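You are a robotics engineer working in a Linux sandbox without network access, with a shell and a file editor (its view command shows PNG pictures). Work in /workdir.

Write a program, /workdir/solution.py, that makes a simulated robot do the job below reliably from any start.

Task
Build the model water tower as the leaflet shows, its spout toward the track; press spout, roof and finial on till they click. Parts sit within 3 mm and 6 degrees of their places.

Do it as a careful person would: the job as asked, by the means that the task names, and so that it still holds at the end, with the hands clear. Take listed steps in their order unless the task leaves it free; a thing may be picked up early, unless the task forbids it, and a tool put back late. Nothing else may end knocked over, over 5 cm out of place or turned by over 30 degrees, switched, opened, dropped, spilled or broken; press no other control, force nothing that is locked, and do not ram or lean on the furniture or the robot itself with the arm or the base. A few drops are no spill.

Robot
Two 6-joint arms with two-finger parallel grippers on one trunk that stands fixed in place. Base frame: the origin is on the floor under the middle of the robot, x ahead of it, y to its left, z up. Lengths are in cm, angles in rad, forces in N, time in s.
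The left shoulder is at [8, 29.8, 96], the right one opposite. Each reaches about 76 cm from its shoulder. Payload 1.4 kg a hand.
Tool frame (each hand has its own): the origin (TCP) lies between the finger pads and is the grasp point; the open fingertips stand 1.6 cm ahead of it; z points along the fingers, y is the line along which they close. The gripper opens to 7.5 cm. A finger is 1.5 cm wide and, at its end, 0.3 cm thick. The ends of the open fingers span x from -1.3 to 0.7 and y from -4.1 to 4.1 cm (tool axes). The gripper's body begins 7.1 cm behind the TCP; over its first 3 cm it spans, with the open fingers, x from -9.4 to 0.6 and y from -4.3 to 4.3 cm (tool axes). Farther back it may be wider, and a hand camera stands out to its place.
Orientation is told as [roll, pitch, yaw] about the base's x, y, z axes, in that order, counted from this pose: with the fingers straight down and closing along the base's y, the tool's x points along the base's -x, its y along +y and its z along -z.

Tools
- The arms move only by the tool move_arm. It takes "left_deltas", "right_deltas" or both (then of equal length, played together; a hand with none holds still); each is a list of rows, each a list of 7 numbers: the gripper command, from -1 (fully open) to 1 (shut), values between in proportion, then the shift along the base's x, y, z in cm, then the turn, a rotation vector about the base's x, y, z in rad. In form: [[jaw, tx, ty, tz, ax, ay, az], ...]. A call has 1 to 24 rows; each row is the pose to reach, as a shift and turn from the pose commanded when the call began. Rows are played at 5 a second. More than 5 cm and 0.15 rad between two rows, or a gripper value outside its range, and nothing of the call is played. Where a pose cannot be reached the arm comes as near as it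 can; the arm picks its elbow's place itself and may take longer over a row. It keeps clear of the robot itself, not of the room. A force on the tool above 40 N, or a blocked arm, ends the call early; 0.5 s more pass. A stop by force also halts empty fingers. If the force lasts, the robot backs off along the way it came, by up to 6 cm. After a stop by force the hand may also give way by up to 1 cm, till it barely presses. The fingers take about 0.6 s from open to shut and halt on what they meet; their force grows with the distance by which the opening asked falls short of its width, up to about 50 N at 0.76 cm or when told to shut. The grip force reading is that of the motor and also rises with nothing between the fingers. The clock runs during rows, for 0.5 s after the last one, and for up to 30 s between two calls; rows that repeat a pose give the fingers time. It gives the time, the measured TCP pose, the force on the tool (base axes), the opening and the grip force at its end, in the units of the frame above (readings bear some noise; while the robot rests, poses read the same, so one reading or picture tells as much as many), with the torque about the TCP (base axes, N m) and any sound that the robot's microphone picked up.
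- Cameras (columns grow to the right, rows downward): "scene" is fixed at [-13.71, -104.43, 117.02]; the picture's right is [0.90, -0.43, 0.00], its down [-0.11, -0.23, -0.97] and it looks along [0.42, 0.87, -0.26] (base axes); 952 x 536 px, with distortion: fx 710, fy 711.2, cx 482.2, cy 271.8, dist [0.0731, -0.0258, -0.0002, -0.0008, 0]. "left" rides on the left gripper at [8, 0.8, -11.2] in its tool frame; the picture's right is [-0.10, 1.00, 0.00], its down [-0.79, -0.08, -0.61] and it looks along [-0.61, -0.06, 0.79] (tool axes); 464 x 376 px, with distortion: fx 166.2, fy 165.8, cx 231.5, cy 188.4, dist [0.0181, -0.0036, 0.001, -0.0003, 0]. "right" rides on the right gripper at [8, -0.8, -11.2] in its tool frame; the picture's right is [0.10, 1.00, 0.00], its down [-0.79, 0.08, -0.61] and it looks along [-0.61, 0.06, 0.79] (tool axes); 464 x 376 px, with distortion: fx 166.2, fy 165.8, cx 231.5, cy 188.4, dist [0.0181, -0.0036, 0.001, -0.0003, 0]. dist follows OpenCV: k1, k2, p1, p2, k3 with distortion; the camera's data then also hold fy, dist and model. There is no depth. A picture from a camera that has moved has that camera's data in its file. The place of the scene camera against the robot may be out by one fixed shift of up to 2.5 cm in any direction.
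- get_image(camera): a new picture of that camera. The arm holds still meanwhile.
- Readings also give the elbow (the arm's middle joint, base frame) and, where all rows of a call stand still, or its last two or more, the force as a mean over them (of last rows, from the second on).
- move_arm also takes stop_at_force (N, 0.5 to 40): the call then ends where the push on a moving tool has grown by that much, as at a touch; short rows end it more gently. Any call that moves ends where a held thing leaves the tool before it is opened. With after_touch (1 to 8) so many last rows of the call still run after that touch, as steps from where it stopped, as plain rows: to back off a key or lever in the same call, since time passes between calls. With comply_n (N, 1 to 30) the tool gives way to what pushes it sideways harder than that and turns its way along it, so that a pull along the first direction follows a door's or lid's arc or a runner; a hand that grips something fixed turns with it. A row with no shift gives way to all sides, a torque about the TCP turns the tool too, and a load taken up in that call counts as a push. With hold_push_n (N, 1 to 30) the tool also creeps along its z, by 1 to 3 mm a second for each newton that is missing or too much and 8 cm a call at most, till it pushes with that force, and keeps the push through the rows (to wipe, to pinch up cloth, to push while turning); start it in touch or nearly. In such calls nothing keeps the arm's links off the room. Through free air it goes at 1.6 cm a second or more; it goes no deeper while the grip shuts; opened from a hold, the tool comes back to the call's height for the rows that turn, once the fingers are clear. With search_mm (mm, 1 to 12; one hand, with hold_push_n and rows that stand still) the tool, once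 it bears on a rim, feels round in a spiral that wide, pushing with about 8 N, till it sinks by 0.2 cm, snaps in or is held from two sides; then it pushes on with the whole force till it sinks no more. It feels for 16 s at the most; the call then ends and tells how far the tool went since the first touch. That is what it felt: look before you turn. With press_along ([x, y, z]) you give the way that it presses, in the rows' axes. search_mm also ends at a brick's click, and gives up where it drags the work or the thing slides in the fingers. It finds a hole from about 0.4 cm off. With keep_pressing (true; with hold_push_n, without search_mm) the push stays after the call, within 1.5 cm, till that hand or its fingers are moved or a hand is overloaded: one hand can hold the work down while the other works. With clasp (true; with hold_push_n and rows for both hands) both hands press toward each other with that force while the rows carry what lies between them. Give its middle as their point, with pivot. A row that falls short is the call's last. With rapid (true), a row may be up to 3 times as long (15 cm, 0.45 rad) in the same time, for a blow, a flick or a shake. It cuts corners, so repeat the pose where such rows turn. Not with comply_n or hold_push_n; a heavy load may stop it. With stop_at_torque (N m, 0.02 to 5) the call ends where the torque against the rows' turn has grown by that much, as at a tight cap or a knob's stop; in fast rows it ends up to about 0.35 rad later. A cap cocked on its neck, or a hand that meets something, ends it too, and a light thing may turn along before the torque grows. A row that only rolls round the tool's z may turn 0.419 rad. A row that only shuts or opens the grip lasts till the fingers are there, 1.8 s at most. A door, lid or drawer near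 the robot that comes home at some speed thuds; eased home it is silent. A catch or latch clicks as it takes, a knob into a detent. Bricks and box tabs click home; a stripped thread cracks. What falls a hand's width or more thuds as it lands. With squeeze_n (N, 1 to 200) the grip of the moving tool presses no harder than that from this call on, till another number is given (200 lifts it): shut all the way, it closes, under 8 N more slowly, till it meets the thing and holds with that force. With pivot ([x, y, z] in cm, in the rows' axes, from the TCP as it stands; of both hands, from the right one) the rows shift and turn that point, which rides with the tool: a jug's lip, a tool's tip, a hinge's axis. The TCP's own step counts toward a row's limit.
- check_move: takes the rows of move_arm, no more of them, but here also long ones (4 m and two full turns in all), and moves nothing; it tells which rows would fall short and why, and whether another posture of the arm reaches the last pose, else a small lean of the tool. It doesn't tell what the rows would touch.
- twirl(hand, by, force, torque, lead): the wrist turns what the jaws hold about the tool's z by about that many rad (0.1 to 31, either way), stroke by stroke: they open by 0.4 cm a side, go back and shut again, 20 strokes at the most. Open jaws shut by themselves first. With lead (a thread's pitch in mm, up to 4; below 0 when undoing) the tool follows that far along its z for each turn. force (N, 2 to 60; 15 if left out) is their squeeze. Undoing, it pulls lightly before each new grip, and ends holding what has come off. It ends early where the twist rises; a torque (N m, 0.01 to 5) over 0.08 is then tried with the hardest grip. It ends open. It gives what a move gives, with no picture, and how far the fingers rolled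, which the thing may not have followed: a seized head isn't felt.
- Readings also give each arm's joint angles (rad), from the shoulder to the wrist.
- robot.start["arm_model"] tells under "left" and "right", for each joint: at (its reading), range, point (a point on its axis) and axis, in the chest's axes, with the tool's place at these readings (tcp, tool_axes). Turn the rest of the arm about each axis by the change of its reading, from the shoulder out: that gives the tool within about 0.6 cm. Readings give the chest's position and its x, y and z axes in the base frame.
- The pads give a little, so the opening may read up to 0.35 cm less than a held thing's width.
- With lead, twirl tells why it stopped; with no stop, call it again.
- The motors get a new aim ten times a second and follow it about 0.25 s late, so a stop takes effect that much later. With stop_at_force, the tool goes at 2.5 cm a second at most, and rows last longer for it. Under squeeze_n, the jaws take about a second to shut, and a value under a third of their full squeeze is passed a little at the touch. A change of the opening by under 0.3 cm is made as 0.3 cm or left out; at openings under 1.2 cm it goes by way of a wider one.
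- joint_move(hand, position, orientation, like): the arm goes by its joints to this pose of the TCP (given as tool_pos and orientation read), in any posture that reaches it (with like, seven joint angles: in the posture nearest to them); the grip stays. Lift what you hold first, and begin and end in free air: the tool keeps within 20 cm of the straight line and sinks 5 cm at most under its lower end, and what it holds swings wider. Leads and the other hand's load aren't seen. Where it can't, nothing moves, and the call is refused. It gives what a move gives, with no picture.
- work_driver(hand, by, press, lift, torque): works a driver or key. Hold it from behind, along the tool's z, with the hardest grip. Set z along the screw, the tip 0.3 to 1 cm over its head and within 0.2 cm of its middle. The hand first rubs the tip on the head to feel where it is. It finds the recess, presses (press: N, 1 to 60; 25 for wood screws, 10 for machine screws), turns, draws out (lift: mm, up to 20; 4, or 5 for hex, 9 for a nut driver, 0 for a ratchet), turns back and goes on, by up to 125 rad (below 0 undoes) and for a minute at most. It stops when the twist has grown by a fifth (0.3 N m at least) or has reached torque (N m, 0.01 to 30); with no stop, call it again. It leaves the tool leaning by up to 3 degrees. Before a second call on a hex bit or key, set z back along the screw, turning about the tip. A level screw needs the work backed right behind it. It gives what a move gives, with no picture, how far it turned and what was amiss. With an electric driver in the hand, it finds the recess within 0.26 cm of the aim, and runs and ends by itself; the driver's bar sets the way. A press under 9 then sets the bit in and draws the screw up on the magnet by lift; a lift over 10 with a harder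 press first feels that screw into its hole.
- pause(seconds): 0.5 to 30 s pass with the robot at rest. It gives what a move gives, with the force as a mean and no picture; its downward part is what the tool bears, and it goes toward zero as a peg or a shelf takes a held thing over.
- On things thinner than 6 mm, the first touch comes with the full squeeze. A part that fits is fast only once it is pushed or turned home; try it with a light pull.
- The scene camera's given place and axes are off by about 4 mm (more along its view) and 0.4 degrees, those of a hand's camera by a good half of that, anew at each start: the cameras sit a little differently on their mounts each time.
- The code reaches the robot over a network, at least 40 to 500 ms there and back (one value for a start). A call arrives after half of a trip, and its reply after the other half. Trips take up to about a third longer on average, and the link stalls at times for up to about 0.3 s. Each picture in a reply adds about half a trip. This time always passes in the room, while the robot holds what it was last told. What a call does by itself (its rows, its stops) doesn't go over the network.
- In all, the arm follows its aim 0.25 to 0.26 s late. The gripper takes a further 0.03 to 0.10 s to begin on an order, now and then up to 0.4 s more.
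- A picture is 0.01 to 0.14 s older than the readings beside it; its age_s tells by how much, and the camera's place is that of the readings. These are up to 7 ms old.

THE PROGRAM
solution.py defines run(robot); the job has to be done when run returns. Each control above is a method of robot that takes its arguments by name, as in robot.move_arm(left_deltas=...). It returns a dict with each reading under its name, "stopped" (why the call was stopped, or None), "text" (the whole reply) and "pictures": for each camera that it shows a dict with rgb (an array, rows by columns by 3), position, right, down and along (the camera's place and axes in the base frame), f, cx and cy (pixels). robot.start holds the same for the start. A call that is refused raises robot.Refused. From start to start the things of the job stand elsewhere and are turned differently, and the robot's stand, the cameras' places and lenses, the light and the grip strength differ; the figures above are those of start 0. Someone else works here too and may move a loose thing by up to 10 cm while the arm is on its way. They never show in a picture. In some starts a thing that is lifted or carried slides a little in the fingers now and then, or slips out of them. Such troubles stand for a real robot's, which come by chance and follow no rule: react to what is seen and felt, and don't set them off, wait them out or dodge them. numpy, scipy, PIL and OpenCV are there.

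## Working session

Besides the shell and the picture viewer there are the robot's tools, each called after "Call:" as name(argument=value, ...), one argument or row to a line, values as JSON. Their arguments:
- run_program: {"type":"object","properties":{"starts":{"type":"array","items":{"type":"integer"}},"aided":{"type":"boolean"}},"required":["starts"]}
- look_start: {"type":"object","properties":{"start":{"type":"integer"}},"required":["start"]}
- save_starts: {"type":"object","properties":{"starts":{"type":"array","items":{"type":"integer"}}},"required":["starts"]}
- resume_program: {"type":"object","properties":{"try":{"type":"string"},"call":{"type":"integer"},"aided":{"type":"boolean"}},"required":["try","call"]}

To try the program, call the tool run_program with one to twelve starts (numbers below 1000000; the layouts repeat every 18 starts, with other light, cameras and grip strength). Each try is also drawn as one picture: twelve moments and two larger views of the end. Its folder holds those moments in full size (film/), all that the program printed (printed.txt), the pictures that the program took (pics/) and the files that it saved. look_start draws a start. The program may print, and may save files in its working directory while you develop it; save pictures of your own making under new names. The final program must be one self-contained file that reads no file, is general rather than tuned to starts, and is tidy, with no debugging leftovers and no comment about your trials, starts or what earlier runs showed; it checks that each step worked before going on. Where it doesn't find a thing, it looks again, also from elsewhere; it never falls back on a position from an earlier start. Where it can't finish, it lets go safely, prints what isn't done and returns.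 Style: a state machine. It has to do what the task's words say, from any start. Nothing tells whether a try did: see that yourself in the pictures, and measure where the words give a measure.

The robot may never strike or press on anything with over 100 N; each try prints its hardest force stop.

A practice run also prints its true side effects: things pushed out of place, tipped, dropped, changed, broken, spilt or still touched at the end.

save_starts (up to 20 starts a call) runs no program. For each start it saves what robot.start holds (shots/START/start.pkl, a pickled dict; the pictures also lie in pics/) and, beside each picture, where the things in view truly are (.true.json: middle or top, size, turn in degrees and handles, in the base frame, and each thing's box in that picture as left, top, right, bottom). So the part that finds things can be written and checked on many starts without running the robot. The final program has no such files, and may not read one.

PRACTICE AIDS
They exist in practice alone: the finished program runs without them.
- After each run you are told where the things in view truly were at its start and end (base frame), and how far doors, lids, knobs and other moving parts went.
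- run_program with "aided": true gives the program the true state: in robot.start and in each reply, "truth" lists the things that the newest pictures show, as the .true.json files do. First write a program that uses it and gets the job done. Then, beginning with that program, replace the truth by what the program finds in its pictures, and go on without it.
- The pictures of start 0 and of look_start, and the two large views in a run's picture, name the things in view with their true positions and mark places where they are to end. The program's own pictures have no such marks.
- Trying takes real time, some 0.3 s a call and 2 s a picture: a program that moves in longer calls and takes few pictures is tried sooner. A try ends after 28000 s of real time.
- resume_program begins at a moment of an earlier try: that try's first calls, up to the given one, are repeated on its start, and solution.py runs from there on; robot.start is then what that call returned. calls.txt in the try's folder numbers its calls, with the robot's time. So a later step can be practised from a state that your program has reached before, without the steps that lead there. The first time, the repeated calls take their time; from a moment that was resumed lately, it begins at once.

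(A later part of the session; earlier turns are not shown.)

```bash
cd /workdir; cat src/i_hands.py
```

```text
from h_find import *

# ----------------------------------------------------------------------------
# The leaflet's steps
# ----------------------------------------------------------------------------
MOST_PRESSES = 4


class Step:
    """One part goes onto others: its origin comes to lie at point (in their frames), turned as the footing is.

    mouth is how deep the joint is, side where the part comes from, click whether it is pressed on.
    body is the one that has been put there; sat tells that it was seen to sit, checked that this still counts.
    watched are the cameras that saw it miss the joint, stops the heights read at the latest misses.
    """

    def __init__(self, world, part, onto, point, mouth, side=0.0, click=False):
        self.part, self.point, self.mouth, self.side, self.click = part, np.array(point, float), mouth, side, click
        self.footing, self.bases = world.footing, [body for body in world.bodies if body.part is onto]
        self.base = self.bases[0] if len(self.bases) == 1 else self.footing
        self.anchors = list(dict.fromkeys(self.bases + [self.footing]))
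        self.body, self.sat, self.checked, self.clicked = None, False, False, False
        self.presses, self.watched, self.stops, self.spiral = 0, [], [], itertools.cycle(range(1, 13))

    @property
    def to_press(self):
        return self.click and not self.clicked and self.presses < MOST_PRESSES

    @property
    def done(self):
        return bool(self.body) and self.checked and not self.to_press

    @property
    def seat(self):
        return pose(self.footing.T[:3, :3], np.mean([apply(base.T, self.point) for base in self.bases], 0))

    @property
    def entry(self):
        return self.footing.T[:3, :3] @ [0, self.side, self.mouth + 1.7]

    def offset(self, body):
        """The nudge from the seat to the body, the part's symmetries apart."""
        off = min((gap(self.seat, body.pose @ twin) for twin in self.part.twins), key=lambda off: norm(off[3:]))
        return off * [1, 1, 1, 1, 1, not self.part.round]

    def sits(self, body):
        off, proud = self.offset(body), 0.15 * (self.click and not self.clicked)
        return norm(off[:2]) < 0.3 and -0.3 < off[2] < 0.25 + proud and norm(off[3:]) < 0.1 + proud

    def aims(self):
        """Where to aim the part beside its seat (cm, cm, rad of yaw): straight, then on along a spiral."""
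        vertices = self.part.shape.vertices
        foot = np.linalg.norm(vertices[vertices[:, 2] < 0.1], axis=1).max()
        yield np.zeros(3)
        for i in itertools.islice(self.spiral, 2):
            yield np.r_[0.06 * math.sqrt(i) * rot(2.4 * i * Z)[:2, 0], 0.04 / foot * (i % 3 - 1)]


def leaflet_steps(world):
    return [Step(world, CASING, FOOTING, (0, 0, -0.8), 0.8),
            Step(world, BENT, FOOTING, (0, -2.1, -0.8), 0.8, side=-1.2),
            Step(world, BENT, FOOTING, (0, 2.1, -0.8), 0.8, side=1.2),
            Step(world, PLATFORM, BENT, (0, 0, BENT_HEIGHT), 0.62),
            Step(world, SPOUT, PLATFORM, (0, -3.9, 0.78), 0.87, click=True),
            Step(world, TANK, PLATFORM, (0, 0, 0.78), 0.72, side=0.6),
            Step(world, ROOF, TANK, (0, 0, 4.26), 0.7, click=True),
            Step(world, FINIAL, ROOF, (0, 0, 3.04), 0.46, click=True),
            Step(world, LADDER, FOOTING, (0, 3.7, -0.8), 0.8, side=1.2)]


# ----------------------------------------------------------------------------
# Taking a part, setting it down, fitting it and pressing it home
# ----------------------------------------------------------------------------
JOINT_STIFFNESS = np.array([300, 355, 320, 15, 15, 12]) * 100.0  # N cm / rad
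CLICK_FORCE = 30.0
OVERHANG = np.array([0, -2.5, 0])  # on the edge about which the platform tips under a load on the spout's peg
LOW_RISES = (0.3, 0.55, 0.85)


class Hands(Finder):
    """The moves that touch things. step is the leaflet's step in hand."""

    def __init__(self, robot):
        super().__init__(robot)
        self.steps, self.step = leaflet_steps(self), None

    def hear(self, arm, sound):
        """A snap tells that the nearest part that is to be pressed on has clicked home, a pop that it has come off."""
        steps = [step for step in self.steps
                 if step.click and step.clicked == (sound == "pop") and (step.body or step is self.step)]
        if steps:
            step = min(steps, key=lambda step: norm((step.seat - arm.tool)[:3, 3]))
            step.clicked, step.checked = sound == "snap", False

    def glide(self, arm, command, fastest):
        start = arm.sent
        self.send(arm, eased(lambda s: between(start, command, s), fastest) + [command])

    def steer(self, arm, T, fastest):
        """Moves the command by as much as the tool lacks of T."""
        self.glide(arm, nudged(arm.sent, gap(arm.tool, T)), fastest)

    def settle(self, arm, command):
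        """Comes down to the command from a little above and from one side,
        which takes up the joints' play always the same way."""
        start, above = arm.sent, shifted(command, 0.25 * Z)
        aside = arm.kin.forward(arm.kin.inverse(above) + [0.007, 0, 0, 0, 0, 0])
        rows = [shifted(start, (above[2, 3] - start[2, 3]) * s * Z) for s in (0.5, 1) if start[2, 3] < above[2, 3] - 0.4]
        rows += eased(lambda s: between(rows[-1] if rows else start, aside, s), 0.8)
        self.send(arm, rows + [aside, above, shifted(command, 0.1 * Z), command, command])

    def unload(self, arm):
        self.glide(arm, shifted(arm.sent, max(arm.read[2, 3] - arm.sent[2, 3], 0) * Z), 0.5)

    def withdraw(self, arm, opening, **options):
        self.set_jaws(arm, opening, **options)
        self.glide(arm, backed(arm.sent, STAND_OFF), 0.7)

    def keep_to(self, hold, tool):
        off = gap(hold.tool, tool)
        if norm(off[:3]) > 0.7 or norm(off[3:]) > 0.15:
            raise Outdated("the plan for the %s hand is out of date" % hold.arm.name)

    # -- taking and leaving
    def reach(self, body, hold):
        """Brings the open fingers to the hold, steering by the hand's pictures."""
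        arm = hold.arm

        def goal():
            return body.pose @ hold.twin @ hold.grip

        def check(look):
            look([arm], [body])
            self.keep_to(hold, goal())

        self.approach(arm, backed(goal(), STAND_OFF), [body], hold.opening)
        self.keep_to(hold, goal())
        self.travel(arm, backed(goal(), STAND_OFF), hold.opening)
        check(self.expect)
        self.straight(arm, backed(goal(), 1.5))
        check(self.look)
        for _ in range(3):
            self.steer(arm, goal(), 0.6)
            check(self.look)
            print("  grasp error", gap(arm.tool, goal()))  #DBG
            if norm(gap(arm.tool, goal())[:3]) < 0.12:
                break

    def grasp(self, body, hold):
        arm = hold.arm
        self.reach(body, hold)
        held, asked = inv(arm.tool) @ body.pose, hold.grip[:3, 1]
        axes = [asked] if body.part.round else [sense * pinch[1] for pinch in body.part.pinches for sense in (1, -1)]
        closing = max(axes, key=asked.dot)
        twist, centred = angle(asked, closing), pose(turn_onto((held @ hold.twin)[:3, :3] @ closing, Y)) @ held
        centred[1, 3] -= apply(centred @ hold.twin, hold.grip[:3, 3])[1]
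        self.set_jaws(arm, 0, squeeze_n=15)
        self.set_jaws(arm, 0, squeeze_n=200)
        print("  shut", arm.width, hold.width, arm.force)  #DBG
        if not -0.4 < arm.width - hold.width < 0.2 + twist or arm.width < 0.05:
            self.withdraw(arm, max(hold.opening, arm.width + 0.6))
            self.loosen(body, body.leeway)
            raise Trouble("the fingers did not shut on the %s as they should" % body.name)
        self.put(body, centred, spread([0.12, 0.05, 0.12], [0.02, 0.04, 0.02 + twist / 2]), arm)

    def take(self, body, hold):
        self.grasp(body, hold)
        body.visited.append(hold.spot.T)
        self.glide(hold.arm, shifted(hold.arm.sent, hold.spot.entry), 0.5)
        self.look([hold.arm], [body])

    def release(self, body, hold):
        self.unload(hold.arm)
        self.let_go(body)
        self.loosen(body, spread(0.08, 0.03))
        self.withdraw(hold.arm, hold.opening)

    def set_down(self, body, hold):
        arm = hold.arm

        def tool(height):
            return shifted(hold.spot.T, height * Z) @ hold.twin @ inv(body.T)

        self.travel(arm, tool(2.5))
        self.look([arm], [body])
        self.keep_to(hold, tool(0))
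        self.straight(arm, tool(0.6))
        self.look([arm], [body])
        self.settle(arm, nudged(arm.sent, gap(arm.tool, tool(0.25))))
        self.steer(arm, tool(-0.3), 0.15)
        print("  lowered", gap(arm.sent, arm.read)[:3], arm.force, gap(tool(0), arm.tool))  #DBG
        self.release(body, hold)

    # -- fitting
    def watch(self, arm, step, tools):
        """Brings the other arm's camera to where it best sees the held part over its seat,
        clear of this arm's tool poses to come."""
        other, joints = self.other(arm), [arm.joints(T, -1) for T in tools]
        room = Room(self, other)
        for q in joints:
            room.add_arm(arm, q, min(arm.width + 1.5, OPEN))
        with self.supposing({arm: (joints[0], arm.width)}):
            cameras = [(arm, arm.camera)] + step.watched
            T = self.viewpoint(room, arm.load, step.anchors, step.seat[:3, 3] + step.mouth * Z, cameras, LOW_RISES)
        if T is None:
            self.park(other)
        else:
            self.travel(other, T, OPEN)

    def look_both(self, arm, bodies):
        return self.expect([self.other(arm), arm], bodies)

    def peck(self, arm, step, free):
        """Lowers the held part, which has so much free way to the joint's mouth; tells whether it went in.
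        It must sink about as deep as the joint is, and deeper than where it was stopped before."""
        hover, level = arm.sent, arm.read[2, 3]
        for over in (0.15, 0.4, 0.7):
            self.glide(arm, shifted(hover, -(free + over) * Z), 0.5)
            print("     over", over, "sunk %.2f" % (level - free - arm.read[2, 3]), arm.force)  #DBG
            if level - free - arm.read[2, 3] > 0.3:
                self.glide(arm, shifted(hover, -(free + step.mouth + 0.3) * Z), 0.4)
                sunk = level - free - arm.read[2, 3]
                print("     home sunk %.2f" % sunk, arm.force, arm.read[2, 3], step.stops)  #DBG
                deeper = np.median(step.stops or np.inf) - arm.read[2, 3]
                if sunk > step.mouth - 0.25 - 0.1 * step.click and deeper > step.mouth / 4:
                    return True
                break
        step.stops.append(arm.read[2, 3])
        return False

    def peck_lightly(self, arm, step, free):
        """The same over the platform's overhang, which gives way unfelt: there the pictures tell of a touch."""
        body, platform, hover, level = arm.load, self.platform, arm.sent, self.platform.T
        tipping = carry(platform.centre - apply(level, OVERHANG)) @ np.r_[0, 0, 0, level[:3, 0]]
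        for over in np.arange(0.05, step.mouth + 0.2, 0.12):
            self.glide(arm, shifted(hover, -(free + over) * Z), 0.2)
            self.loosen(platform, 0.06 ** 2 * np.outer(tipping, tipping))
            self.look_both(arm, [platform, body])
            tipped, sunk = gap(level, platform.T)[3:] @ tipping[3:], step.mouth - step.offset(body)[2]
            print("     over %.2f sunk %.2f tipped %.3f" % (over, sunk, tipped), arm.force)  #DBG
            if tipped > 0.05 or sunk > step.mouth - 0.25:
                break
        self.loosen(platform, (0.01 + tipped ** 2) * np.outer(tipping, tipping))
        self.tie(platform, None, level, spread(0.1, [0.01, 0.01, 0.03]))
        return sunk > 0.3

    def fit(self, body, hold, step):
        """Brings the held body over its seat and puts it in."""
        arm, both = hold.arm, step.bases + [body]

        def tool(shift, aim=np.zeros(3)):
            return nudged(step.seat, np.r_[shift + np.r_[aim[:2], 0], 0, 0, aim[2]]) @ hold.twin @ inv(body.T)

        def above(height, aim=np.zeros(3)):
            return tool((step.mouth + height) * Z, aim)

        def check():
            self.look_both(arm, both)
            self.keep_to(hold, tool(0 * Z))
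            if arm.read[2, 3] - arm.sent[2, 3] > 0.5:
                raise Trouble("the %s meets something above its seat" % body.name)

        def hover_at(aim, hover):
            """Corrects the command hover till the part stands just over the aim."""
            for _ in range(5):
                self.settle(arm, hover)
                check()
                hover = nudged(hover, 0.6 * gap(arm.tool, above(0.25, aim)))
                print("  hover", aim, step.offset(body))  #DBG
                if norm(step.offset(body)[:2] - aim[:2]) < 0.08:
                    break
            return hover

        self.sway(0.1)
        self.approach(arm, tool(step.entry), both)
        self.travel(arm, tool(step.entry))
        step.stops = []
        for _ in range(3):
            self.watch(arm, step, [above(0.3), backed(tool(0 * Z), STAND_OFF)])
            if norm(gap(arm.tool, tool(step.entry))[:3]) > 3:
                self.travel(arm, tool(step.entry))
            check()
            self.straight(arm, above(0.9))
            check()
            self.settle(arm, nudged(arm.sent, gap(arm.tool, above(0.45))))
            check()
            hover, last = nudged(arm.sent, gap(arm.tool, above(0.25))), np.zeros(3)
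            for aim in step.aims():
                hover, last = hover_at(aim, nudged(hover, gap(above(0.25, last), above(0.25, aim)))), aim
                peck = self.peck_lightly if step.part is SPOUT else self.peck
                went_in = peck(arm, step, step.offset(body)[2] - step.mouth)
                self.loosen(body, spread(0.02, 0.006))
                self.loosen(self.footing, SLID / 100)
                self.sway(0.15)
                if went_in or step.clicked:
                    return
            step.watched = step.watched[-1:] + [(self.other(arm), self.other(arm).camera)]
            self.straight(arm, above(1.2))
            self.loosen(body, spread(0.12, 0.02))
        raise Trouble("the %s does not go in" % body.name)

    def straighten(self, arm, step):
        """With the top of the tower in hand, moves it till the trestle stands upright."""
        self.unload(arm)
        for _ in range(3):
            self.look([self.other(arm), arm], [self.platform] + step.bases)
            print("  lean %.2f" % self.lean)  #DBG
            if abs(self.lean) < 0.15:
                break
            self.glide(arm, shifted(arm.sent, -self.lean * self.footing.T[:3, 1]), 0.15)
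            self.sway(self.lean)

    # -- pressing
    def bear(self, arm, point):
        """Bears straight down at point, harder and harder, till a click is heard; then eases off the same way.
        Each joint is commanded as far beyond its place as it gives under that force."""
        start = arm.read

        def command(force):
            q = arm.kin.inverse(shifted(start, min(arm.read[2, 3] - start[2, 3], 0) * Z))
            points, axes, _ = arm.chain(q)
            return arm.kin.forward(q - force * np.cross(axes, point - points)[:, 2] / JOINT_STIFFNESS)

        commands = []
        for force in np.arange(4, CLICK_FORCE + 4, 4):
            commands.append(command(force))
            self.glide(arm, commands[-1], 0.4)
            drift = gap(start, arm.read)
            print("     bear", arm.name, force, arm.force, drift)  #DBG
            if self.step.clicked or arm.force[2] > CLICK_FORCE or norm(drift[:2]) > 0.7 or drift[2] < -2:
                break
        self.send(arm, commands[::-1] + commands[:1])
        self.sway(0.2)

    def pinch_home(self, body, hold):
        """Shuts the fingers on the body and what it stands on, harder and harder, till a click is heard."""
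        self.reach(body, hold)
        for squeeze in (12, 25, 45):
            if not self.step.clicked:
                self.set_jaws(hold.arm, 0, squeeze_n=squeeze)
                print("     pinch", squeeze, hold.arm.width, hold.arm.force)  #DBG
        self.withdraw(hold.arm, hold.opening, squeeze_n=200)
        self.sway(0.3)
```

```bash
cd /workdir; cat src/f_move.py; cat dev/lg.py
```

```text
from e_world import *
import copy
import itertools
import re
from scipy.sparse.csgraph import dijkstra
from scipy.spatial.distance import cdist

# ----------------------------------------------------------------------------
# Keeping clear, and getting from one pose to another
# ----------------------------------------------------------------------------
ROBOT_PLATE = Shape(9).box((-20, 18.5), 84, (74, 85.5), BLACK, 0).done()
JOINT_SWEEP = np.array([40, 35, 30, 22, 18, 10])
LINK_RADII = np.array([4.4] * 6 + [4.2] * 6 + [3.8, 3.6, 4.1, 3.5])
ARMS_APART = 1.8


def link_spheres(points, axes, T, wrist_in_tool):
    """The middles of spheres that cover the upper arm, the forearm and the wrist."""
    shoulder, elbow, pitch = points[1:4]
    crook = elbow + 4.5 * np.cross(unit(pitch - elbow), axes[1])
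    wrist = apply(T, wrist_in_tool)
    motor = unit(points[4] - wrist)
    return np.vstack([np.linspace(shoulder, elbow, 6), np.linspace(crook, pitch, 6), wrist, (wrist + pitch) / 2,
                      wrist + 5.6 * motor, (wrist + pitch) / 2 + 4 * motor])


class Room:
    """What one arm has to keep clear of. With partner, that includes the other arm where it now stands."""

    def __init__(self, world, arm, but=(), partner=True):
        other = world.other(arm)
        self.arm, self.wall, self.floor = arm, world.wall, TABLE_Z
        self.things = [(ROBOT_PLATE, np.eye(4))] + [(b.shape, b.pose) for b in world.known(but)
                                                    if not b.holder or (partner and b.holder is other)]
        self.spheres = np.zeros((0, 3))
        if partner:
            self.add_arm(other, other.q, other.width)

    def add_arm(self, other, q, width):
        points, axes, T = other.chain(q)
        self.spheres = np.vstack([self.spheres, link_spheres(points, axes, T, other.kin.wrist_in_tool)])
        self.things.append((hand_shape(round(width, 1), True), T))

    def clearance(self, q, width, load=None):
        """The least distance of the arm at the joint readings q from anything; load is a part and its grip."""
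        joints, axes, T = self.arm.chain(q)
        links = link_spheres(joints, axes, T, self.arm.kin.wrist_in_tool)
        local, radii = HAND_POINTS + np.outer(HAND_SIDES * width / 2, Y), HAND_RADII
        if load:
            local = np.vstack([local, apply(load[1], load[0].skin[::2])])
            radii = np.pad(radii, (0, len(local) - len(radii)), constant_values=0.1)
        hand = apply(T, local)
        points, radii = np.vstack([hand, links[3:]]), np.r_[radii, LINK_RADII[3:]]
        least = min((points[:, 2] - radii).min() - self.floor, self.wall - (points[:, 1] + radii).max())
        low, high = points.min(0) - 7, points.max(0) + 7
        for shape, place in self.things:
            middle = apply(place, shape.centre)
            if (middle + shape.radius > low).all() and (middle - shape.radius < high).all():
                least = min(least, (shape.distance(place, points) - radii).min())
        least = min(least, (cdist(hand[::3], links[:10]) - LINK_RADII[:10]).min() + 1)
        if len(self.spheres):
            apart = cdist(points, self.spheres).reshape(len(points), -1, len(LINK_RADII)) - LINK_RADII
            least = min(least, (apart.min((1, 2)) - radii).min() - ARMS_APART)
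        return float(least)

    def path(self, start, goal, width, load, rng):
        """Joint readings from start to goal, between which straight runs of the joints keep clear; else None.
        The harder the way is to find, the less room it has to leave."""
        arm, ends, nodes = self.arm, np.array([start, goal]), [start, goal]
        tools = [arm.chain(q)[2] for q in ends]
        room = lru_cache(maxsize=None)(lambda q: self.clearance(np.array(q), width, load))
        least = np.array([min(0.6 * room(tuple(q)), room(tuple(q)) - 0.1) for q in ends])

        def free(q):
            away = np.linalg.norm((ends - q) * JOINT_SWEEP, axis=1)
            return room(tuple(q)) >= min(margin, (least + 0.055 * margin * away).min())

        def open_way(a, b):
            n = math.ceil(norm((b - a) * JOINT_SWEEP) / min(margin, 1.5)) + 1
            return all(free(q) for q in np.linspace(a, b, n + 1)[1:-1][rng.permutation(n - 1)])

        for effort, margin in ((0, 2.2), (20, 2.2), (60, 2.2), (60, 1.4), (150, 0.9)):
            vias = [shifted(backed(T, back), up * Z) for T in tools if not effort
                    for up, back in ((4, 0), (0, 4), (0, 9), (9, 0), (6, 6), (16, 0), (14, 8))]
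            for i in range(effort):
                midway = arm.chain(start + (goal - start) * rng.uniform(-0.1, 1.1, 6))[2]
                for T, far in ((midway, 1), (backed(tools[i % 2], 2), rng.uniform(0.1, 1))):
                    vias.append(nudged(T, far * rng.normal([-2, 0, 10, 0, 0, 0], [6, 6, 6, 0.3, 0.3, 0.4])))
            nodes += [q for q in (arm.joints(T, 0.02) for T in vias) if q is not None and free(q)]
            cost = (cdist(nodes * JOINT_SWEEP, nodes * JOINT_SWEEP) + 6) ** (1.0 if effort < 50 else 1.3)
            for _ in range(300):
                before, route = dijkstra(cost, indices=0, return_predecessors=True)[1], [1]
                if before[1] < 0:
                    break
                while route[0]:
                    route.insert(0, before[route[0]])
                blocked = next(((i, j) for i, j in zip(route, route[1:]) if not open_way(nodes[i], nodes[j])), None)
                if blocked is None:
                    return [nodes[i] for i in route]
                cost[blocked] = cost[blocked[::-1]] = 0


def backed(T, distance):
    return shifted(T, -distance * T[:3, 2])


def eased(at_share, fastest, n=1):
    """At least n poses along at_share(0..1), slow at both ends and with no step too long for a row."""
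    while True:
        s = np.arange(n + 1) / n
        poses = [at_share(share) for share in 0.3 * s + 0.7 * s * s * (3 - 2 * s)]
        steps = np.array([gap(a, b) for a, b in zip(poses, poses[1:])])
        over = max(np.linalg.norm(steps[:, :3], axis=1).max() / fastest, np.linalg.norm(steps[:, 3:], axis=1).max() / 0.135)
        if over <= 1:
            return poses[1:]
        n = max(n + 1, int(n * over * 0.9))


class Mover(World):
    """The world with the moves that go through free air."""

    def __init__(self, robot):
        super().__init__(robot)
        self.wall = max(47.0, self.arms[0].tool[1, 3] + 8)

    def hear(self, arm, sound):
        """A sound was heard while the arm moved."""

    def send(self, arm, poses, **options):
        reply = arm.play(poses, **options)
        self.moved(arm)
        for sound in re.findall(r"\b(?:snap|pop)\b", reply["text"].partition("heard")[2]):
            self.hear(arm, sound)
        if arm.load and (arm.width < arm.load_width - 0.4 or arm.width < 0.04):
            body = arm.load
            self.let_go(body)
            body.T = body.T if body.base else None
            raise Missing(body)
        if reply["stopped"]:
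            raise Trouble("the %s arm was stopped: %s" % (arm.name, reply["stopped"]))

    def command(self, arm, T):
        """The pose that the motors should read for the tool to be truly at T."""
        q = arm.joints(T, -0.02)
        if q is None:
            raise Trouble("the %s arm cannot reach there" % arm.name)
        return arm.kin.forward(q)

    def straight(self, arm, T, fastest=1.0):
        start, goal = arm.sent, self.command(arm, T)
        self.send(arm, eased(lambda s: between(start, goal, s), fastest))

    def set_jaws(self, arm, opening, **options):
        arm.opening = min(opening, OPEN)
        self.send(arm, [arm.sent] * 3, **options)

    def load_of(self, arm):
        return (arm.load.part, arm.load.T) if arm.load else None

    def run_joints(self, arm, route, opening):
        """Runs the joints through the route, setting the opening on its last leg; tells whether the tool arrived."""
        for a, b in zip(route, route[1:]):
            if b is route[-1] and opening is not None:
                arm.opening = min(opening, OPEN)
            rows = 1 + int(np.abs(b - a).max() / 0.14)
            self.send(arm, eased(lambda s: arm.kin.forward(a + (b - a) * s), 3.0 if arm.load else 4.0, rows))
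            if arm.lags:
                self.send(arm, [arm.sent] * 4)
            if arm.lags:
                print("   FELL SHORT", arm.name, arm.q, gap(arm.read, arm.sent), arm.robot.last[-300:])  #DBG
                arm.sent = arm.read
                return False
        return True

    def travel(self, arm, T, opening=None, ask=True):
        """Takes the tool to T along a clear way; with ask, the other arm steps aside if it must."""
        goal, load, other = arm.joints(T, -0.02), self.load_of(arm), self.other(arm)
        if goal is None:
            raise Trouble("the %s arm cannot reach there" % arm.name)
        width, room = max(arm.width, opening or 0), Room(self, arm)
        if width > arm.width + 0.5 and room.clearance(arm.q, width) < 1.5 and room.clearance(goal, arm.width) > 1:
            self.travel(arm, T, None, ask)
            return self.set_jaws(arm, opening)
        alone = Room(self, arm, partner=False).clearance(goal, width, load)
        hemmed = ask and not other.load and room.clearance(goal, width, load) < min(1.0, alone - 0.01)
        route = None if hemmed else room.path(arm.q, goal, width, load, self.rng)
        if route is None or not self.run_joints(arm, route, opening):
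            if not ask:
                raise Trouble("there is no clear way for the %s arm" % arm.name)
            self.park(other, False)
            self.travel(arm, T, opening, False)

    def park(self, arm, ask=True):
        T = pose(HAND_DOWN, [29, 31 * arm.side, 100])
        if norm(gap(arm.tool, T)) > 2:
            self.travel(arm, T, None, ask)

    def hold_up(self, arm):
        """Takes the held body to a near place in free air, where the other hand can see between the fingers."""
        room, load, start = Room(self, arm, partner=False), self.load_of(arm), arm.tool
        x, y = start[0, 3], np.clip(start[1, 3], -16, 16)
        tools = [pose(rot(turn * Z) @ start[:3, :3], place) for turn in np.arange(-3, 4) / 2
                 for place in itertools.product((x, x - 9), (y, y - 11, y + 11), (83, 89, 95))]

        def cost(T):
            hidden = abs(T[:3, 1] @ unit(self.other(arm).foot[:3, 3] - T[:3, 3]))
            return norm(gap(start, T) * [1, 1, 1, 3, 3, 3]) + 40 * hidden / arm.load.shape.radius

        for T in sorted(tools, key=cost):
            if arm.slack(T) > 0.1 and room.clearance(arm.joints(T), arm.width, load) > 4:
                return self.travel(arm, T)

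    def approach(self, arm, T, bodies, opening=None):
        """On a long way to T, halts short of it to see that the bodies have not been moved meanwhile."""
        halt = shifted(backed(T, 5), 3 * Z)
        q, width = arm.joints(halt, 0.03), max(arm.width, opening or 0)
        far = norm(arm.tool[:3, 3] - T[:3, 3]) > 6
        if far and q is not None and Room(self, arm).clearance(q, width, self.load_of(arm)) > 1.5:
            self.travel(arm, halt, opening)
            self.expect([arm], bodies)

    def expect(self, arms, bodies):
        """Looks, and makes sure that the bodies are there; the footing stands for all that is built on it."""
        built = [body for body in bodies if body in self.stack(self.footing)]
        views = self.look(arms, [self.footing] * bool(built) + bodies)
        for body in [self.footing] * bool(built) + [body for body in bodies if body not in built]:
            if self.absent(views, body):
                raise Trouble("the %s has slid in the fingers" % body.name) if body.holder else Missing(body)
        return views

    # -- where to look from
    def promise(self, arm, camera, body, anchors, point):
        """The information that the arm's camera is likely to give, from the pose camera, on a nudge of the body
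        about point: against the anchors, if there are any."""
        view, other = copy.copy(arm.lens), self.other(arm)
        view.T = camera
        hands = [(hand_shape(round(other.width, 1), True), other.tool, 0.3),
                 (hand_shape(round(arm.width, 1) if arm.load else OPEN), camera @ inv(arm.mount), 0.12)]
        infos = [Edges(view, each.shape, each.pose, self.scene([each]), hands).promise(each.pose, point)
                 + 0.01 * np.eye(6) for each in [body] + anchors]
        return np.linalg.inv(np.linalg.inv(infos[0]) + np.linalg.inv(sum(infos[1:]))) if anchors else infos[0]

    def viewpoint(self, room, body, anchors, point, cameras, rises):
        """A tool pose, clear in the room, whose view from one of these rises above the level best adds to
        what the cameras (pairs of arm and pose) tell of the body near point."""
        arm, options, axis = room.arm, [], body.pose[:3, 2]
        known = np.linalg.inv(spread(0.3, 0.1)) + sum(self.promise(*each, body, anchors, point) for each in cameras)
        known[3:, 3:] += 1e4 * body.part.round * np.outer(axis, axis)
        weights = np.array([1, 1, 0.5, 2, 2, 2])
        for azimuth, rise in itertools.product(np.arange(16) * np.pi / 8, rises):
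            ray, info = rot(Z * azimuth) @ rot(Y * rise) @ X, None
            turns = [rot(ray * roll) @ turn_onto([0, -0.42, 1], ray) for roll in np.arange(8) * np.pi / 4]
            for reach in (16, 20, 25, 32):
                tools = np.array([pose(R, point - ray * reach) for R in turns]) @ inv(arm.mount)
                tools = tools[arm.slack(tools) > 0.1]
                if len(tools) and info is None:
                    info = self.promise(arm, pose(turns[0], point - ray * 20), body, anchors, point)
                for T in tools:
                    doubt = weights @ np.linalg.inv(known + info * (20 / reach) ** 3).diagonal()
                    options.append((math.log(doubt) + 0.003 * norm((arm.joints(T) - arm.q) * JOINT_SWEEP), T))
        options.sort(key=lambda option: option[0])
        return next((T for _, T in options if room.clearance(arm.joints(T), OPEN) > 2.0), None)

    def close_view(self, body, views, rises, focus=(), anchors=(), floor=TABLE_Z):
        """The view that adds most to these views of the body, by the nearest free hand, which keeps above floor."""
        cameras = [(view.arm, view.T) for view in views]
        for arm in sorted(self.arms, key=lambda arm: norm(body.centre - arm.foot[:3, 3])):
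            room = Room(self, arm, partner=bool(self.other(arm).load))
            room.floor = floor
            T = None if arm.load else self.viewpoint(room, body, list(anchors), body.centre, cameras, rises)
            if T is not None:
                self.travel(arm, T, OPEN)
                return self.look([arm], focus)[0]
        raise Trouble("no hand can get a close look at the %s" % body.name)

    def overview(self, shaken):
        """Views of the whole table from above; with shaken, from somewhat other places."""
        views = []
        for arm, (outer, inner) in zip(self.arms, ((32, 10), (-30, -8))):
            self.park(self.other(arm))
            for x, y, lean in ((35, outer, 0), (47, outer, 0.35), (47, inner, 0.35), (35, inner, 0)):
                yaw = 0.6 * math.atan2(y - arm.foot[1, 3], x - arm.foot[0, 3])
                T = pose(rot(Z * yaw) @ rot(-Y * lean) @ HAND_DOWN, [x, y, 90])
                T = nudged(T, shaken * self.rng.uniform([-5, -7, 0, -0.2, -0.1, -0.5], [1, 7, 3, 0.2, 0.1, 0.5]))
                room, load = Room(self, arm), self.load_of(arm)
                for place in (shifted(T, up * Z) for up in (0, 3, 6, 9, 12)):
                    q = arm.joints(place, 0.03)
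                    if q is not None and room.clearance(q, OPEN, load) > 2.5:
                        self.travel(arm, place, None if load else OPEN)
                        views.append(self.photograph(arm))
                        break
        return views
"""python dev/lg.py 023_60 FROM TO [brief] : log between two call numbers"""
import sys,re,glob
d=glob.glob('/workdir/runs/%s'%sys.argv[1].replace('_','_start'))[0]; a,b=int(sys.argv[2]),int(sys.argv[3]); n=0; brief=sys.argv[4:]
for l in open(d+'/log.txt'):
    m=re.match(r'\s*(?:== |#)(\d+)',l)
    if m: n=int(m.group(1))
    l=re.sub(r'array\(|np\.float64\(|\)(?=[,\]])','',l.rstrip()); l=re.sub(r'(\.\d\d)\d{4,}',r'\1',l); l=re.sub(r'  cpu \d+','',l); l=re.sub(r'(?<=\S) {2,}',' ',l); l=re.sub(r'\[ ','[',l)
    if a<=n<=b and 'joist' not in l and not (brief and re.search(r' look | err \[|hover|siding|believed|rest |grasp error|  over |review|  check|lowered|bear |shut ',l)) and not (brief==['bb'] and re.search('found|truth|CHOOSE|RECOVER|INSPECT|lean',l)): print(l[:215])
```

```bash
cd /workdir; python dev/lg.py 029_14 20 130 | cut -c1-200 | head -150
```

```text
== 20 CHOOSE 
== 20 INSPECT frost casing
   #22 look r foo[0.65/201 s10] tre[0.87/41]
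   #24 look r foo[0.79/310] tre[0.67/127]
         ('trestle rack', 1, 7.4, 116, 0.64, 0.67, 0.13, 'TAKEN')
      believed (181, 'frost casing', [45.666, -10.333, 73.283], [-0.413, 0.908, -0.07 ], '0.70/88 0.82/88')
      found 191 frost casing [45.594 -10.319 73.296] [0.407 -0.911 0.065] 0.72/88 0.81/87
      found 182 frost casing [45.612 -10.333 73.295] [-0.408 0.911 -0.065] 0.72/87 0.81/88
      rest frost casing [-0. 0.009 -0.283 0.075 0.004 0. ] 35.27
      siding [0.007 0.066] [108. 79.]
      siding [0.008 0.056] [140. 59.]
      upright 1.33 [-0.413 0.908 -0.07 ]
== 24 PLAN frost casing
      truth [45.8 -9.9 73.3] (90.0, 95) est [45.666 -10.333 73.283] -156 94
   plan [('right', [44.6, -7.9, 74.2], [0.13, -0.35, -0.93], 2.0, 3.0, ('right', [51.3, 3.2, 79.2], [0.52, 0.79, -0.31], 2.0, 3.7] 2.78
== 24 TAKE frost casing
   #27 look r foo[0.85/291] tre[0.79/144] casing[0.97/66]
         casing err [0.02 0.02 -0.01] y123 t95
   #29 look r foo[0.87/289] tre[0.77/138] casing[0.96/69]
         casing err [0.02 0.02 -0.01] y123 t95
   #31 look r foo[0.88/273] tre[0.77/141] casing[0.96/69]
         casing err [0.02 0.02 -0. ] y123 t95
  grasp error [0.004 0.049 -0.069 -0.001 0.003 0.002]
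  shut 1.92 2.0 [0.7 0.7 0.4]
   #35 look r foo[0.89/289] tre[0.77/138] casing[0.96/56]
         casing err [-0.03 0.01 -0.06] y129 t95
== 35 PLAN frost casing
   plan [('right', [44.6, -7.9, 76.6], [0.13, -0.36, -0.92], 1.92, None, ('right', [51.3, 3.3, 79.1], [0.53, 0.79, -0.3 ], 1.92, 3.62] 2.13
== 35 FIT frost casing
   #38 look r foo[0.88/221] casing[0.79/59]
         casing err [-0.04 -0.04 -0.04] y-91 t0
   #41 look l foo[0.72/269] tan[0.87/49] casing[0.61/32]
   #42 look r foo[0.73/266] tan[0.57/68] casing[0.83/59]
         casing err [-0.1 0.04 0.04] y-91 t1
   #44 look l foo[0.72/261] tan[0.86/49] casing[0.71/43]
   #45 look r foo[0.68/255] tan[0.59/58] casing[0.79/59]
         casing err [-0.05 -0.03 0.01] y-90 t1
   #47 look l foo[0.71/256] tan[0.85/49] casing[0.80/38]
   #48 look r foo[0.66/241] tan[0.54/47] casing[0.69/54]
         ('frost casing', 1, 6.4, 94, 0.67, 0.73, 0, 'TAKEN') casing err [0.13 -0.03 0.07] y-89 t1
   #50 look l foo[0.71/255] tan[0.84/49] casing[0.74/38]
   #51 look r foo[0.68/237] tan[0.52/50] casing[0.76/51]
         casing err [0.03 0.04 -0.02] y-90 t1
  hover [0. 0. 0.] [-0.04 0.037 1.15 -0. -0.004 -0.002]
     over 0.15 sunk -0.00 [-0.6 0.6 1.1]
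     over 0.4 sunk 0.10 [-5.6 -4.5 6.2]
     over 0.7 sunk 0.14 [-6.6 -7.8 8.7]
   #56 look l foo[0.71/254] tan[0.85/49] casing[0.69/39]
   #57 look r foo[0.67/230] tan[0.62/45] casing[0.74/50]
         casing err [0.08 -0.01 -0.04] y-90 t1
  hover [-0.044 0.041 0. ] [-0.027 -0.055 1.028 -0.012 0.008 -0.003]
   #59 look l foo[0.72/254] tan[0.83/49] casing[0.60/38]
   #60 look r foo[0.62/229] tan[0.51/45] casing[0.70/51]
         casing err [0.01 0.02 0.04] y-90 t0
  hover [-0.044 0.041 0. ] [-0.09 -0.027 1.006 -0.013 0.006 0.004]
   #62 look l foo[0.72/253] tan[0.83/49] casing[0.75/38]
   #63 look r foo[0.65/231] tan[0.58/43] casing[0.71/52]
         casing err [0.02 -0. 0.04] y-90 t0
  hover [-0.044 0.041 0. ] [-0.066 0.077 1.103 -0.005 0.002 0.001]
     over 0.15 sunk -0.05 [-2.8 -1.2 1.6]
     over 0.4 sunk -0.00 [-2.6 -1.5 5.1]
     over 0.7 sunk 0.05 [-4.1 -5.7 6.4]
   #68 look l foo[0.73/256] tan[0.84/49] casing[0.75/42]
   #69 look r foo[0.65/236] tan[0.55/43] casing[0.75/51]
         casing err [-0.09 0.05 -0.02] y-88 t0
  hover [0.007 -0.085 0.028] [-0.064 -0.073 1.145 -0.006 -0.002 0.029]
     over 0.15 sunk 0.02 [-1.4 -0.3 2.3]
     over 0.4 sunk 0.08 [-5.3 -3. 4.9]
     over 0.7 sunk 0.12 [-7.8 -6.6 8.2]
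   #75 look l foo[0.72/264] tan[0.83/64] casing[0.68/38]
   #76 look r foo[0.68/260] tan[0.53/56] casing[0.76/62]
         casing err [-0.13 0.1 0.02] y-90 t1
   #78 look l foo[0.73/264] tan[0.80/64] casing[0.72/43]
   #79 look r foo[0.68/262] tan[0.54/54] casing[0.75/62]
         casing err [-0.08 0.03 0.01] y-89 t1
   #81 look l foo[0.70/253] tan[0.79/64] casing[0.67/38]
   #82 look r foo[0.66/231] tan[0.55/45] casing[0.73/55]
         casing err [-0.03 -0.03 -0.05] y-89 t1
   #84 look l foo[0.72/256] tan[0.78/64] casing[0.75/38]
   #85 look r foo[0.56/230] tan[0.48/40] casing[0.74/54]
         casing err [0.04 -0.14 0.02] y-89 t1
  hover [0. 0. 0.] [0.066 0.064 1.087 0.001 -0.003 0.007]
   #87 look l foo[0.70/255] tan[0.82/64] casing[0.76/36]
   #88 look r foo[0.53/233] tan[0.49/41] casing[0.75/55]
         casing err [0.08 -0.08 -0.03] y-89 t1
  hover [0. 0. 0.] [0.006 0.131 1.134 0.004 -0.004 0.004]
   #90 look l foo[0.70/255] tan[0.84/64] casing[0.76/37]
   #91 look r foo[0.50/228] tan[0.54/40] casing[0.76/62]
         casing err [-0.02 -0.1 -0. ] y-89 t1
  hover [0. 0. 0.] [0.008 0.113 1.065 0.005 -0.004 0.004]
   #93 look l foo[0.71/254] tan[0.84/64] casing[0.74/36]
   #94 look r foo[0.60/224] tan[0.58/43] casing[0.72/62]
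         ('frost casing', 1, 5.5, 87, 0.72, 0.73, 0, 'TAKEN') casing err [0. -0.04 -0.01] y-89 t1
  hover [0. 0. 0.] [0.008 0.047 1.058 -0.003 0.003 0.004]
     over 0.15 sunk 0.01 [-1.1 0.5 0.9]
     over 0.4 sunk 0.09 [-3.5 -3.1 5.9]
     over 0.7 sunk 0.13 [-5.5 -5.6 8.1]
   #99 look l foo[0.71/254] tan[0.81/64] casing[0.67/37]
   #100 look r foo[0.52/229] tan[0.61/42] casing[0.78/62]
         casing err [-0.01 -0.07 -0.01] y-91 t0
  hover [0.063 0.082 -0.028] [0.008 0.017 1.054 -0.004 0. -0.031]
   #102 look l foo[0.71/254] tan[0.81/64] casing[0.67/37]
   #103 look r foo[0.49/228] tan[0.60/42] casing[0.85/54]
         casing err [0.02 0.01 -0.04] y-91 t0
  hover [0.063 0.082 -0.028] [0.027 -0.007 1.023 -0.006 0.003 -0.035]
   #105 look l foo[0.73/254] tan[0.83/64] casing[0.71/35]
   #106 look r foo[0.50/231] tan[0.54/41] casing[0.82/54]
         casing err [0.04 -0.02 0.01] y-91 t0
  hover [0.063 0.082 -0.028] [0.049 0.075 1.078 -0.001 0.002 -0.027]
     over 0.15 sunk 0.03 [-1.4 -1.4 2.5]
     over 0.4 sunk 0.10 [-4.2 -4.7 6.8]
     over 0.7 sunk 0.10 [-6.9 -6.4 8.3]
   #111 look l foo[0.71/252] tan[0.79/64] casing[0.64/37]
   #112 look r foo[0.49/205] tan[0.62/40] casing[0.69/54]
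         casing err [0.06 0.05 -0.01] y-89 t1
  hover [-0.118 -0.021 0. ] [-0.154 -0.105 0.951 -0.016 0.009 -0.001]
   #114 look l foo[0.72/252] tan[0.78/64] casing[0.69/40]
   #115 look r foo[0.47/216 s15] tan[0.53/40] casing[0.70/62]
         casing err [0.04 -0.06 -0.05] y-89 t1
  hover [-0.118 -0.021 0. ] [-0.168 -0.106 1.015 -0.013 0.007 -0.002]
   #117 look l foo[0.71/253] tan[0.82/64] casing[0.65/42]
   #118 look r foo[0.45/221 s21] tan[0.60/40] casing[0.74/62]
         casing err [0.02 -0.11 0.02] y-89 t0
  hover [-0.118 -0.021 0. ] [-0.164 -0.146 1.086 -0.011 0.001 0. ]
   #120 look l foo[0.70/248] tan[0.82/64] casing[0.64/32]
   #121 look r foo[0.47/218] tan[0.48/39] casing[0.67/62]
         casing err [-0.07 -0.12 0.04] y-89 t0
  hover [-0.118 -0.021 0. ] [-0.153 -0.035 1.007 -0.003 0.001 0. ]
     over 0.15 sunk -0.05 [-2. -0.4 2. ]
     over 0.4 sunk 0.04 [-2.8 -2.5 2.3]
     over 0.7 sunk 0.11 [-6.2 -4.7 7.5]
   #128 look l foo[0.80/236] tan[0.77/97] casing[0.83/31]
   #129 look r foo[0.69/251] tan[0.55/45] casing[0.75/59]
         casing err [-0.15 0.01 0.03] y-89 t1
```

```bash
cd /workdir; cat dev/dbg.py; cat dev/v10.py
```

```text
# ---- development only: logging, overlays, checkpoints
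import pickle, os, time, sys, traceback
np.set_printoptions(precision=3, suppress=True, linewidth=200)
TRUE={'water tower footing':'footing','trestle parts rack':'trestle rack','tank parts rack':'tank rack','frost casing':'frost casing','trestle bent':'bent','tank platform':'platform','water tank':'tank','tank roof':'roof','roof finial':'finial','water spout':'spout','tower ladder':'ladder','water tower leaflet':'leaflet'}
CAP=1300
class Rec:
    def __init__(s,r): s._r=r; s.start=r.start; s.n=0; s.truth={}; s.all={}
    def __getstate__(s): return dict(n=s.n,truth=s.truth,all=s.all)
    def __getattr__(s,name):
        if name.startswith('_'): raise AttributeError(name)
        f=getattr(s._r,name)
        def g(**kw):
            r=f(**kw); s.n+=1; s.last=r.get('text','')
            if s.n>CAP: raise KeyboardInterrupt
            for line in r.get('text','').split('\n'):
                if 'heard' in line.lower() or (r.get('stopped') and ':' not in line[:25]): print('   #%d TEXT'%s.n,line)
            now={}
            for t in r.get('truth') or []: now.setdefault(TRUE.get(t['name'],t['name']),[]).append((np.array(t['centre']),t['yaw'],t['tilt'],s.n))
            s.all.update(now)
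            if now:
                with open('truth.pkl','ab') as fh: pickle.dump((s.n,now),fh)
            for t in r.get('truth') or []:
                k=TRUE.get(t['name'],t['name']); old=s.truth.get(k); c=np.array(t['centre'])
                held=any(a.load and a.load.name==k for a in s.world.arms)
                if old is not None and k in TRUE.values() and k!='bent' and not held and not old[1] and norm(c-old[0])>.45: print('   #%d TRUE MOVE'%s.n,k,old[0],c,t['yaw'],t['tilt'])
                s.truth[k]=(c,held,t['yaw'],t['tilt'])
            return r
        return g
def overlay(view,fits,bodies,px=300):
    pts=np.vstack([apply(b.pose,b.shape.vertices) for b in bodies[-1:]]); uv=view.project(pts)
    m=(uv.max(0)+uv.min(0))/2; h=int(min(150,(uv.max(0)-uv.min(0)).max()*.6+22)); sc=px/(2*h)
    M=np.array([[-sc,0,px/2+sc*m[0]],[0,-sc,px/2+sc*m[1]]])
    im=cv2.warpAffine(view.rgb.astype(np.uint8),M,(px,px),flags=cv2.INTER_CUBIC); raw=im.copy()
    for b,f in fits.items():
        if not hasattr(f,'edges'): continue
        for uv,t in zip(view.project(apply(f.T,f.edges.local))@M[:,:2].T+M[:,2],f.trust): cv2.circle(im,tuple(int(v) for v in np.rint(uv*16)),14,(0,255,0) if t>0.5 else (255,255,0) if t>.2 else (255,0,255),-1,cv2.LINE_AA,4)
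    return im,raw
_look=World.look
def fits_text(v): return ' '.join('%s[%s%.2f/%.0f%s]'%(b.name[-6:] if b.part.pinches else b.name[:3],'' if f.good else '!',f.match,f.count,' s%.0f'%f.surprise if f.surprise>9 else '') for b,f in v.fits.items() if f.count)
def true_error(w,rec,b):
    def err(x):
        c=[t for t in rec.all.get(x.name,[])]
        if not c: return None
        t=min(c,key=lambda t:norm(t[0]-x.centre)); return x.centre-t[0],t
    e,f=err(b),err(w.footing)
    if e is None or f is None or e[1][3]<rec.n-2: return ''
    return '%s err %s y%.0f t%.0f'%(b.name[-6:],(e[0]-f[0]).round(2),e[1][1]-f[1][1],e[1][2])
def look(self,arms,focus=()):
    vs=_look(self,arms,focus); rec=arms[0].robot; n=rec.n-len(arms)
    for v in vs:
        n+=1; v.T=v.arm.camera
        print('   #%d look %s'%(n,v.arm.name[0]),fits_text(v))
        if focus:
            im,raw=overlay(v,v.fits,list(focus)); cv2.putText(im,'%d%s'%(n,v.arm.name[0]),(4,18),0,0.6,(255,255,0),2)
            os.makedirs('o',exist_ok=True); cv2.imwrite('o/%04d.jpg'%n,np.hstack([im,raw])[...,::-1],[1,90])
    more=[str(g) for g in self.gains if len(g)>7]+[true_error(self,rec,b) for b in list(focus)[-1:]]
    if any(more): print('        ',*more)
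    return vs
World.look=look
PARTS={p.name:p for p in list(globals().values()) if isinstance(p,Part)}
G=globals()
class Pk(pickle.Pickler):
    def persistent_id(s,o):
        if isinstance(o,Part): return ('p',o.name)
        if isinstance(o,Shape):
            for p in PARTS.values():
                if p.shape is o: return ('s',p.name)
        if isinstance(o,type) and G.get(o.__name__) is o and o.__module__==Part.__module__: return ('c',o.__name__)
        if isinstance(o,Plan): return ('n',None)
        if isinstance(o,np.ndarray) and o.ndim==3 and o.size>400000: return ('n',None)
class Up(pickle.Unpickler):
    def persistent_load(s,i): return None if i[0]=='n' else G[i[1]] if i[0]=='c' else PARTS[i[1]] if i[0]=='p' else PARTS[i[1]].shape
_load=Up.load
def _upgraded(s):
    r=_load(s); w=r[0] if isinstance(r,tuple) else r
    fresh=leaflet_steps(w)
    for st,f in zip(w.steps,fresh):
        for k,v in f.__dict__.items():
            if not hasattr(st,k): setattr(st,k,st.checked if k=='sat' else v)
    for b in w.bodies:
        for k in ('visited','failed'):
            if not hasattr(b,k): setattr(b,k,[])
    for k,v in dict(unsure=False,again=False).items():
        if not hasattr(w,k): setattr(w,k,v)
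    return r
Up.load=_upgraded
def _step_state(s): return {k:v for k,v in s.__dict__.items() if k!='spiral'}
Step.__getstate__=_step_state
def entering(self,state):
    rec=self.arms[0].robot
    print('== %d %s %s  cpu %.0f'%(rec.n,state.name,self.body.name if self.body else '',time.process_time()))
    if state.name in ('PLAN','CHOOSE') and self.body and self.body.T is not None and self.body.name in rec.truth and not self.body.holder and self.body.name!='bent':
        t=rec.truth[self.body.name]; print('      truth',t[0],t[2:],'est',self.body.centre,'%.0f %.0f'%(np.degrees(yaw_of(self.body.T)),np.degrees(angle(self.body.T[:3,2],Z))))
    if state.name in ('SURVEY','CHOOSE','PLAN','EXAMINE','FIT','PRESS','RELEASE','CHECK','RECOVER'):
        tr=self.trouble; self.trouble=None if state.name!='RECOVER' or isinstance(tr,Missing) else tr
        with open('ck%04d.pkl'%rec.n,'wb') as f: Pk(f).dump((self,state.name if state.name!='RECOVER' else 'SURVEY'))
        self.trouble=tr
    sys.stdout.flush()
Builder.entering=entering
def _hold_state(s): return {k:v for k,v in s.__dict__.items()}
def _spot_state(s): return dict(T=s.T,entry=s.entry)
Spot.__getstate__=_spot_state
_print=print
def print(*a,**k):
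    with open('log.txt','a') as f: _print(*a,file=f,**k)
    if a and isinstance(a[0],str) and not a[0].startswith((' ','==')): _print('#%d'%REC[0].n,*a,**k)
REC=[]
def run(robot):
    if RESUME:
        w,state=Up(open(RESUME,'rb')).load(); rec=w.arms[0].robot; rec._r=robot; rec.start=robot.start; state=State[state]
    else:
        rec=Rec(robot); w=Builder(rec); state=State.SURVEY
    rec.world=w; REC.append(rec); globals()['CAP']=rec.n+CAP
    if STOP:
        old=Builder.entering
        def ent(self,state):
            old(self,state)
            if state.name=='CHOOSE' and sum(s.done for s in self.steps)>=STOP: raise KeyboardInterrupt
        Builder.entering=ent
    try: w.build(state)
    except KeyboardInterrupt: print('stopped for the test')
"""python v10.py TAG RUN... : replays the FIT states, errors of the held body against its base at the hover looks"""
from replay import *
import pickle,time
S.print=lambda *a,**k:None
def truths(d):
    out={}
    with open(d+'/truth.pkl','rb') as f:
        while True:
            try: n,t=pickle.load(f); out[n]=t
            except EOFError: return out
def err(T,n,b):
    for m in range(n,n-3,-1):
        c=T.get(m,{}).get(b.name)
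        if c: return b.centre-min(c,key=lambda t:S.norm(t[0]-b.centre))[0]
res=[]
for name in sys.argv[2:]:
    d=rundir(name); T=truths(d)
    marks=[(int(m.group(1)),m.group(2)) for m in re.finditer(r'^== (\d+) (\w+)',open(d+'/log.txt').read(),re.M)]
    for (a,st),(b,_) in zip(marks,marks[1:]):
        if st!='FIT': continue
        r=Replay(name,a); w=r.w; step,body=w.step,w.body; t=time.process_time()
        if r.state!='FIT' or not body.holder: continue
        w.other(body.holder).width=7.5; w.sway(.1); es=[]
        for g in r.groups(a+1,b)[:9]:
            vs=w.look(r.goto(g),step.bases+[body])
            e=err(T,g[-1],body); f=[err(T,g[-1],x) for x in step.bases]
            if e is not None and all(x is not None for x in f) and step.offset(body)[2]<step.mouth+.7: es.append(e-np.mean(f,0))
        if es:
            e=np.mean(es[:4],0); res.append((name,a,body.name,e)); print(name,a,body.name,e.round(2),'%.0fs'%(time.process_time()-t),flush=True)
pickle.dump(res,open('/tmp/v10_%s.pkl'%sys.argv[1],'wb'))
```

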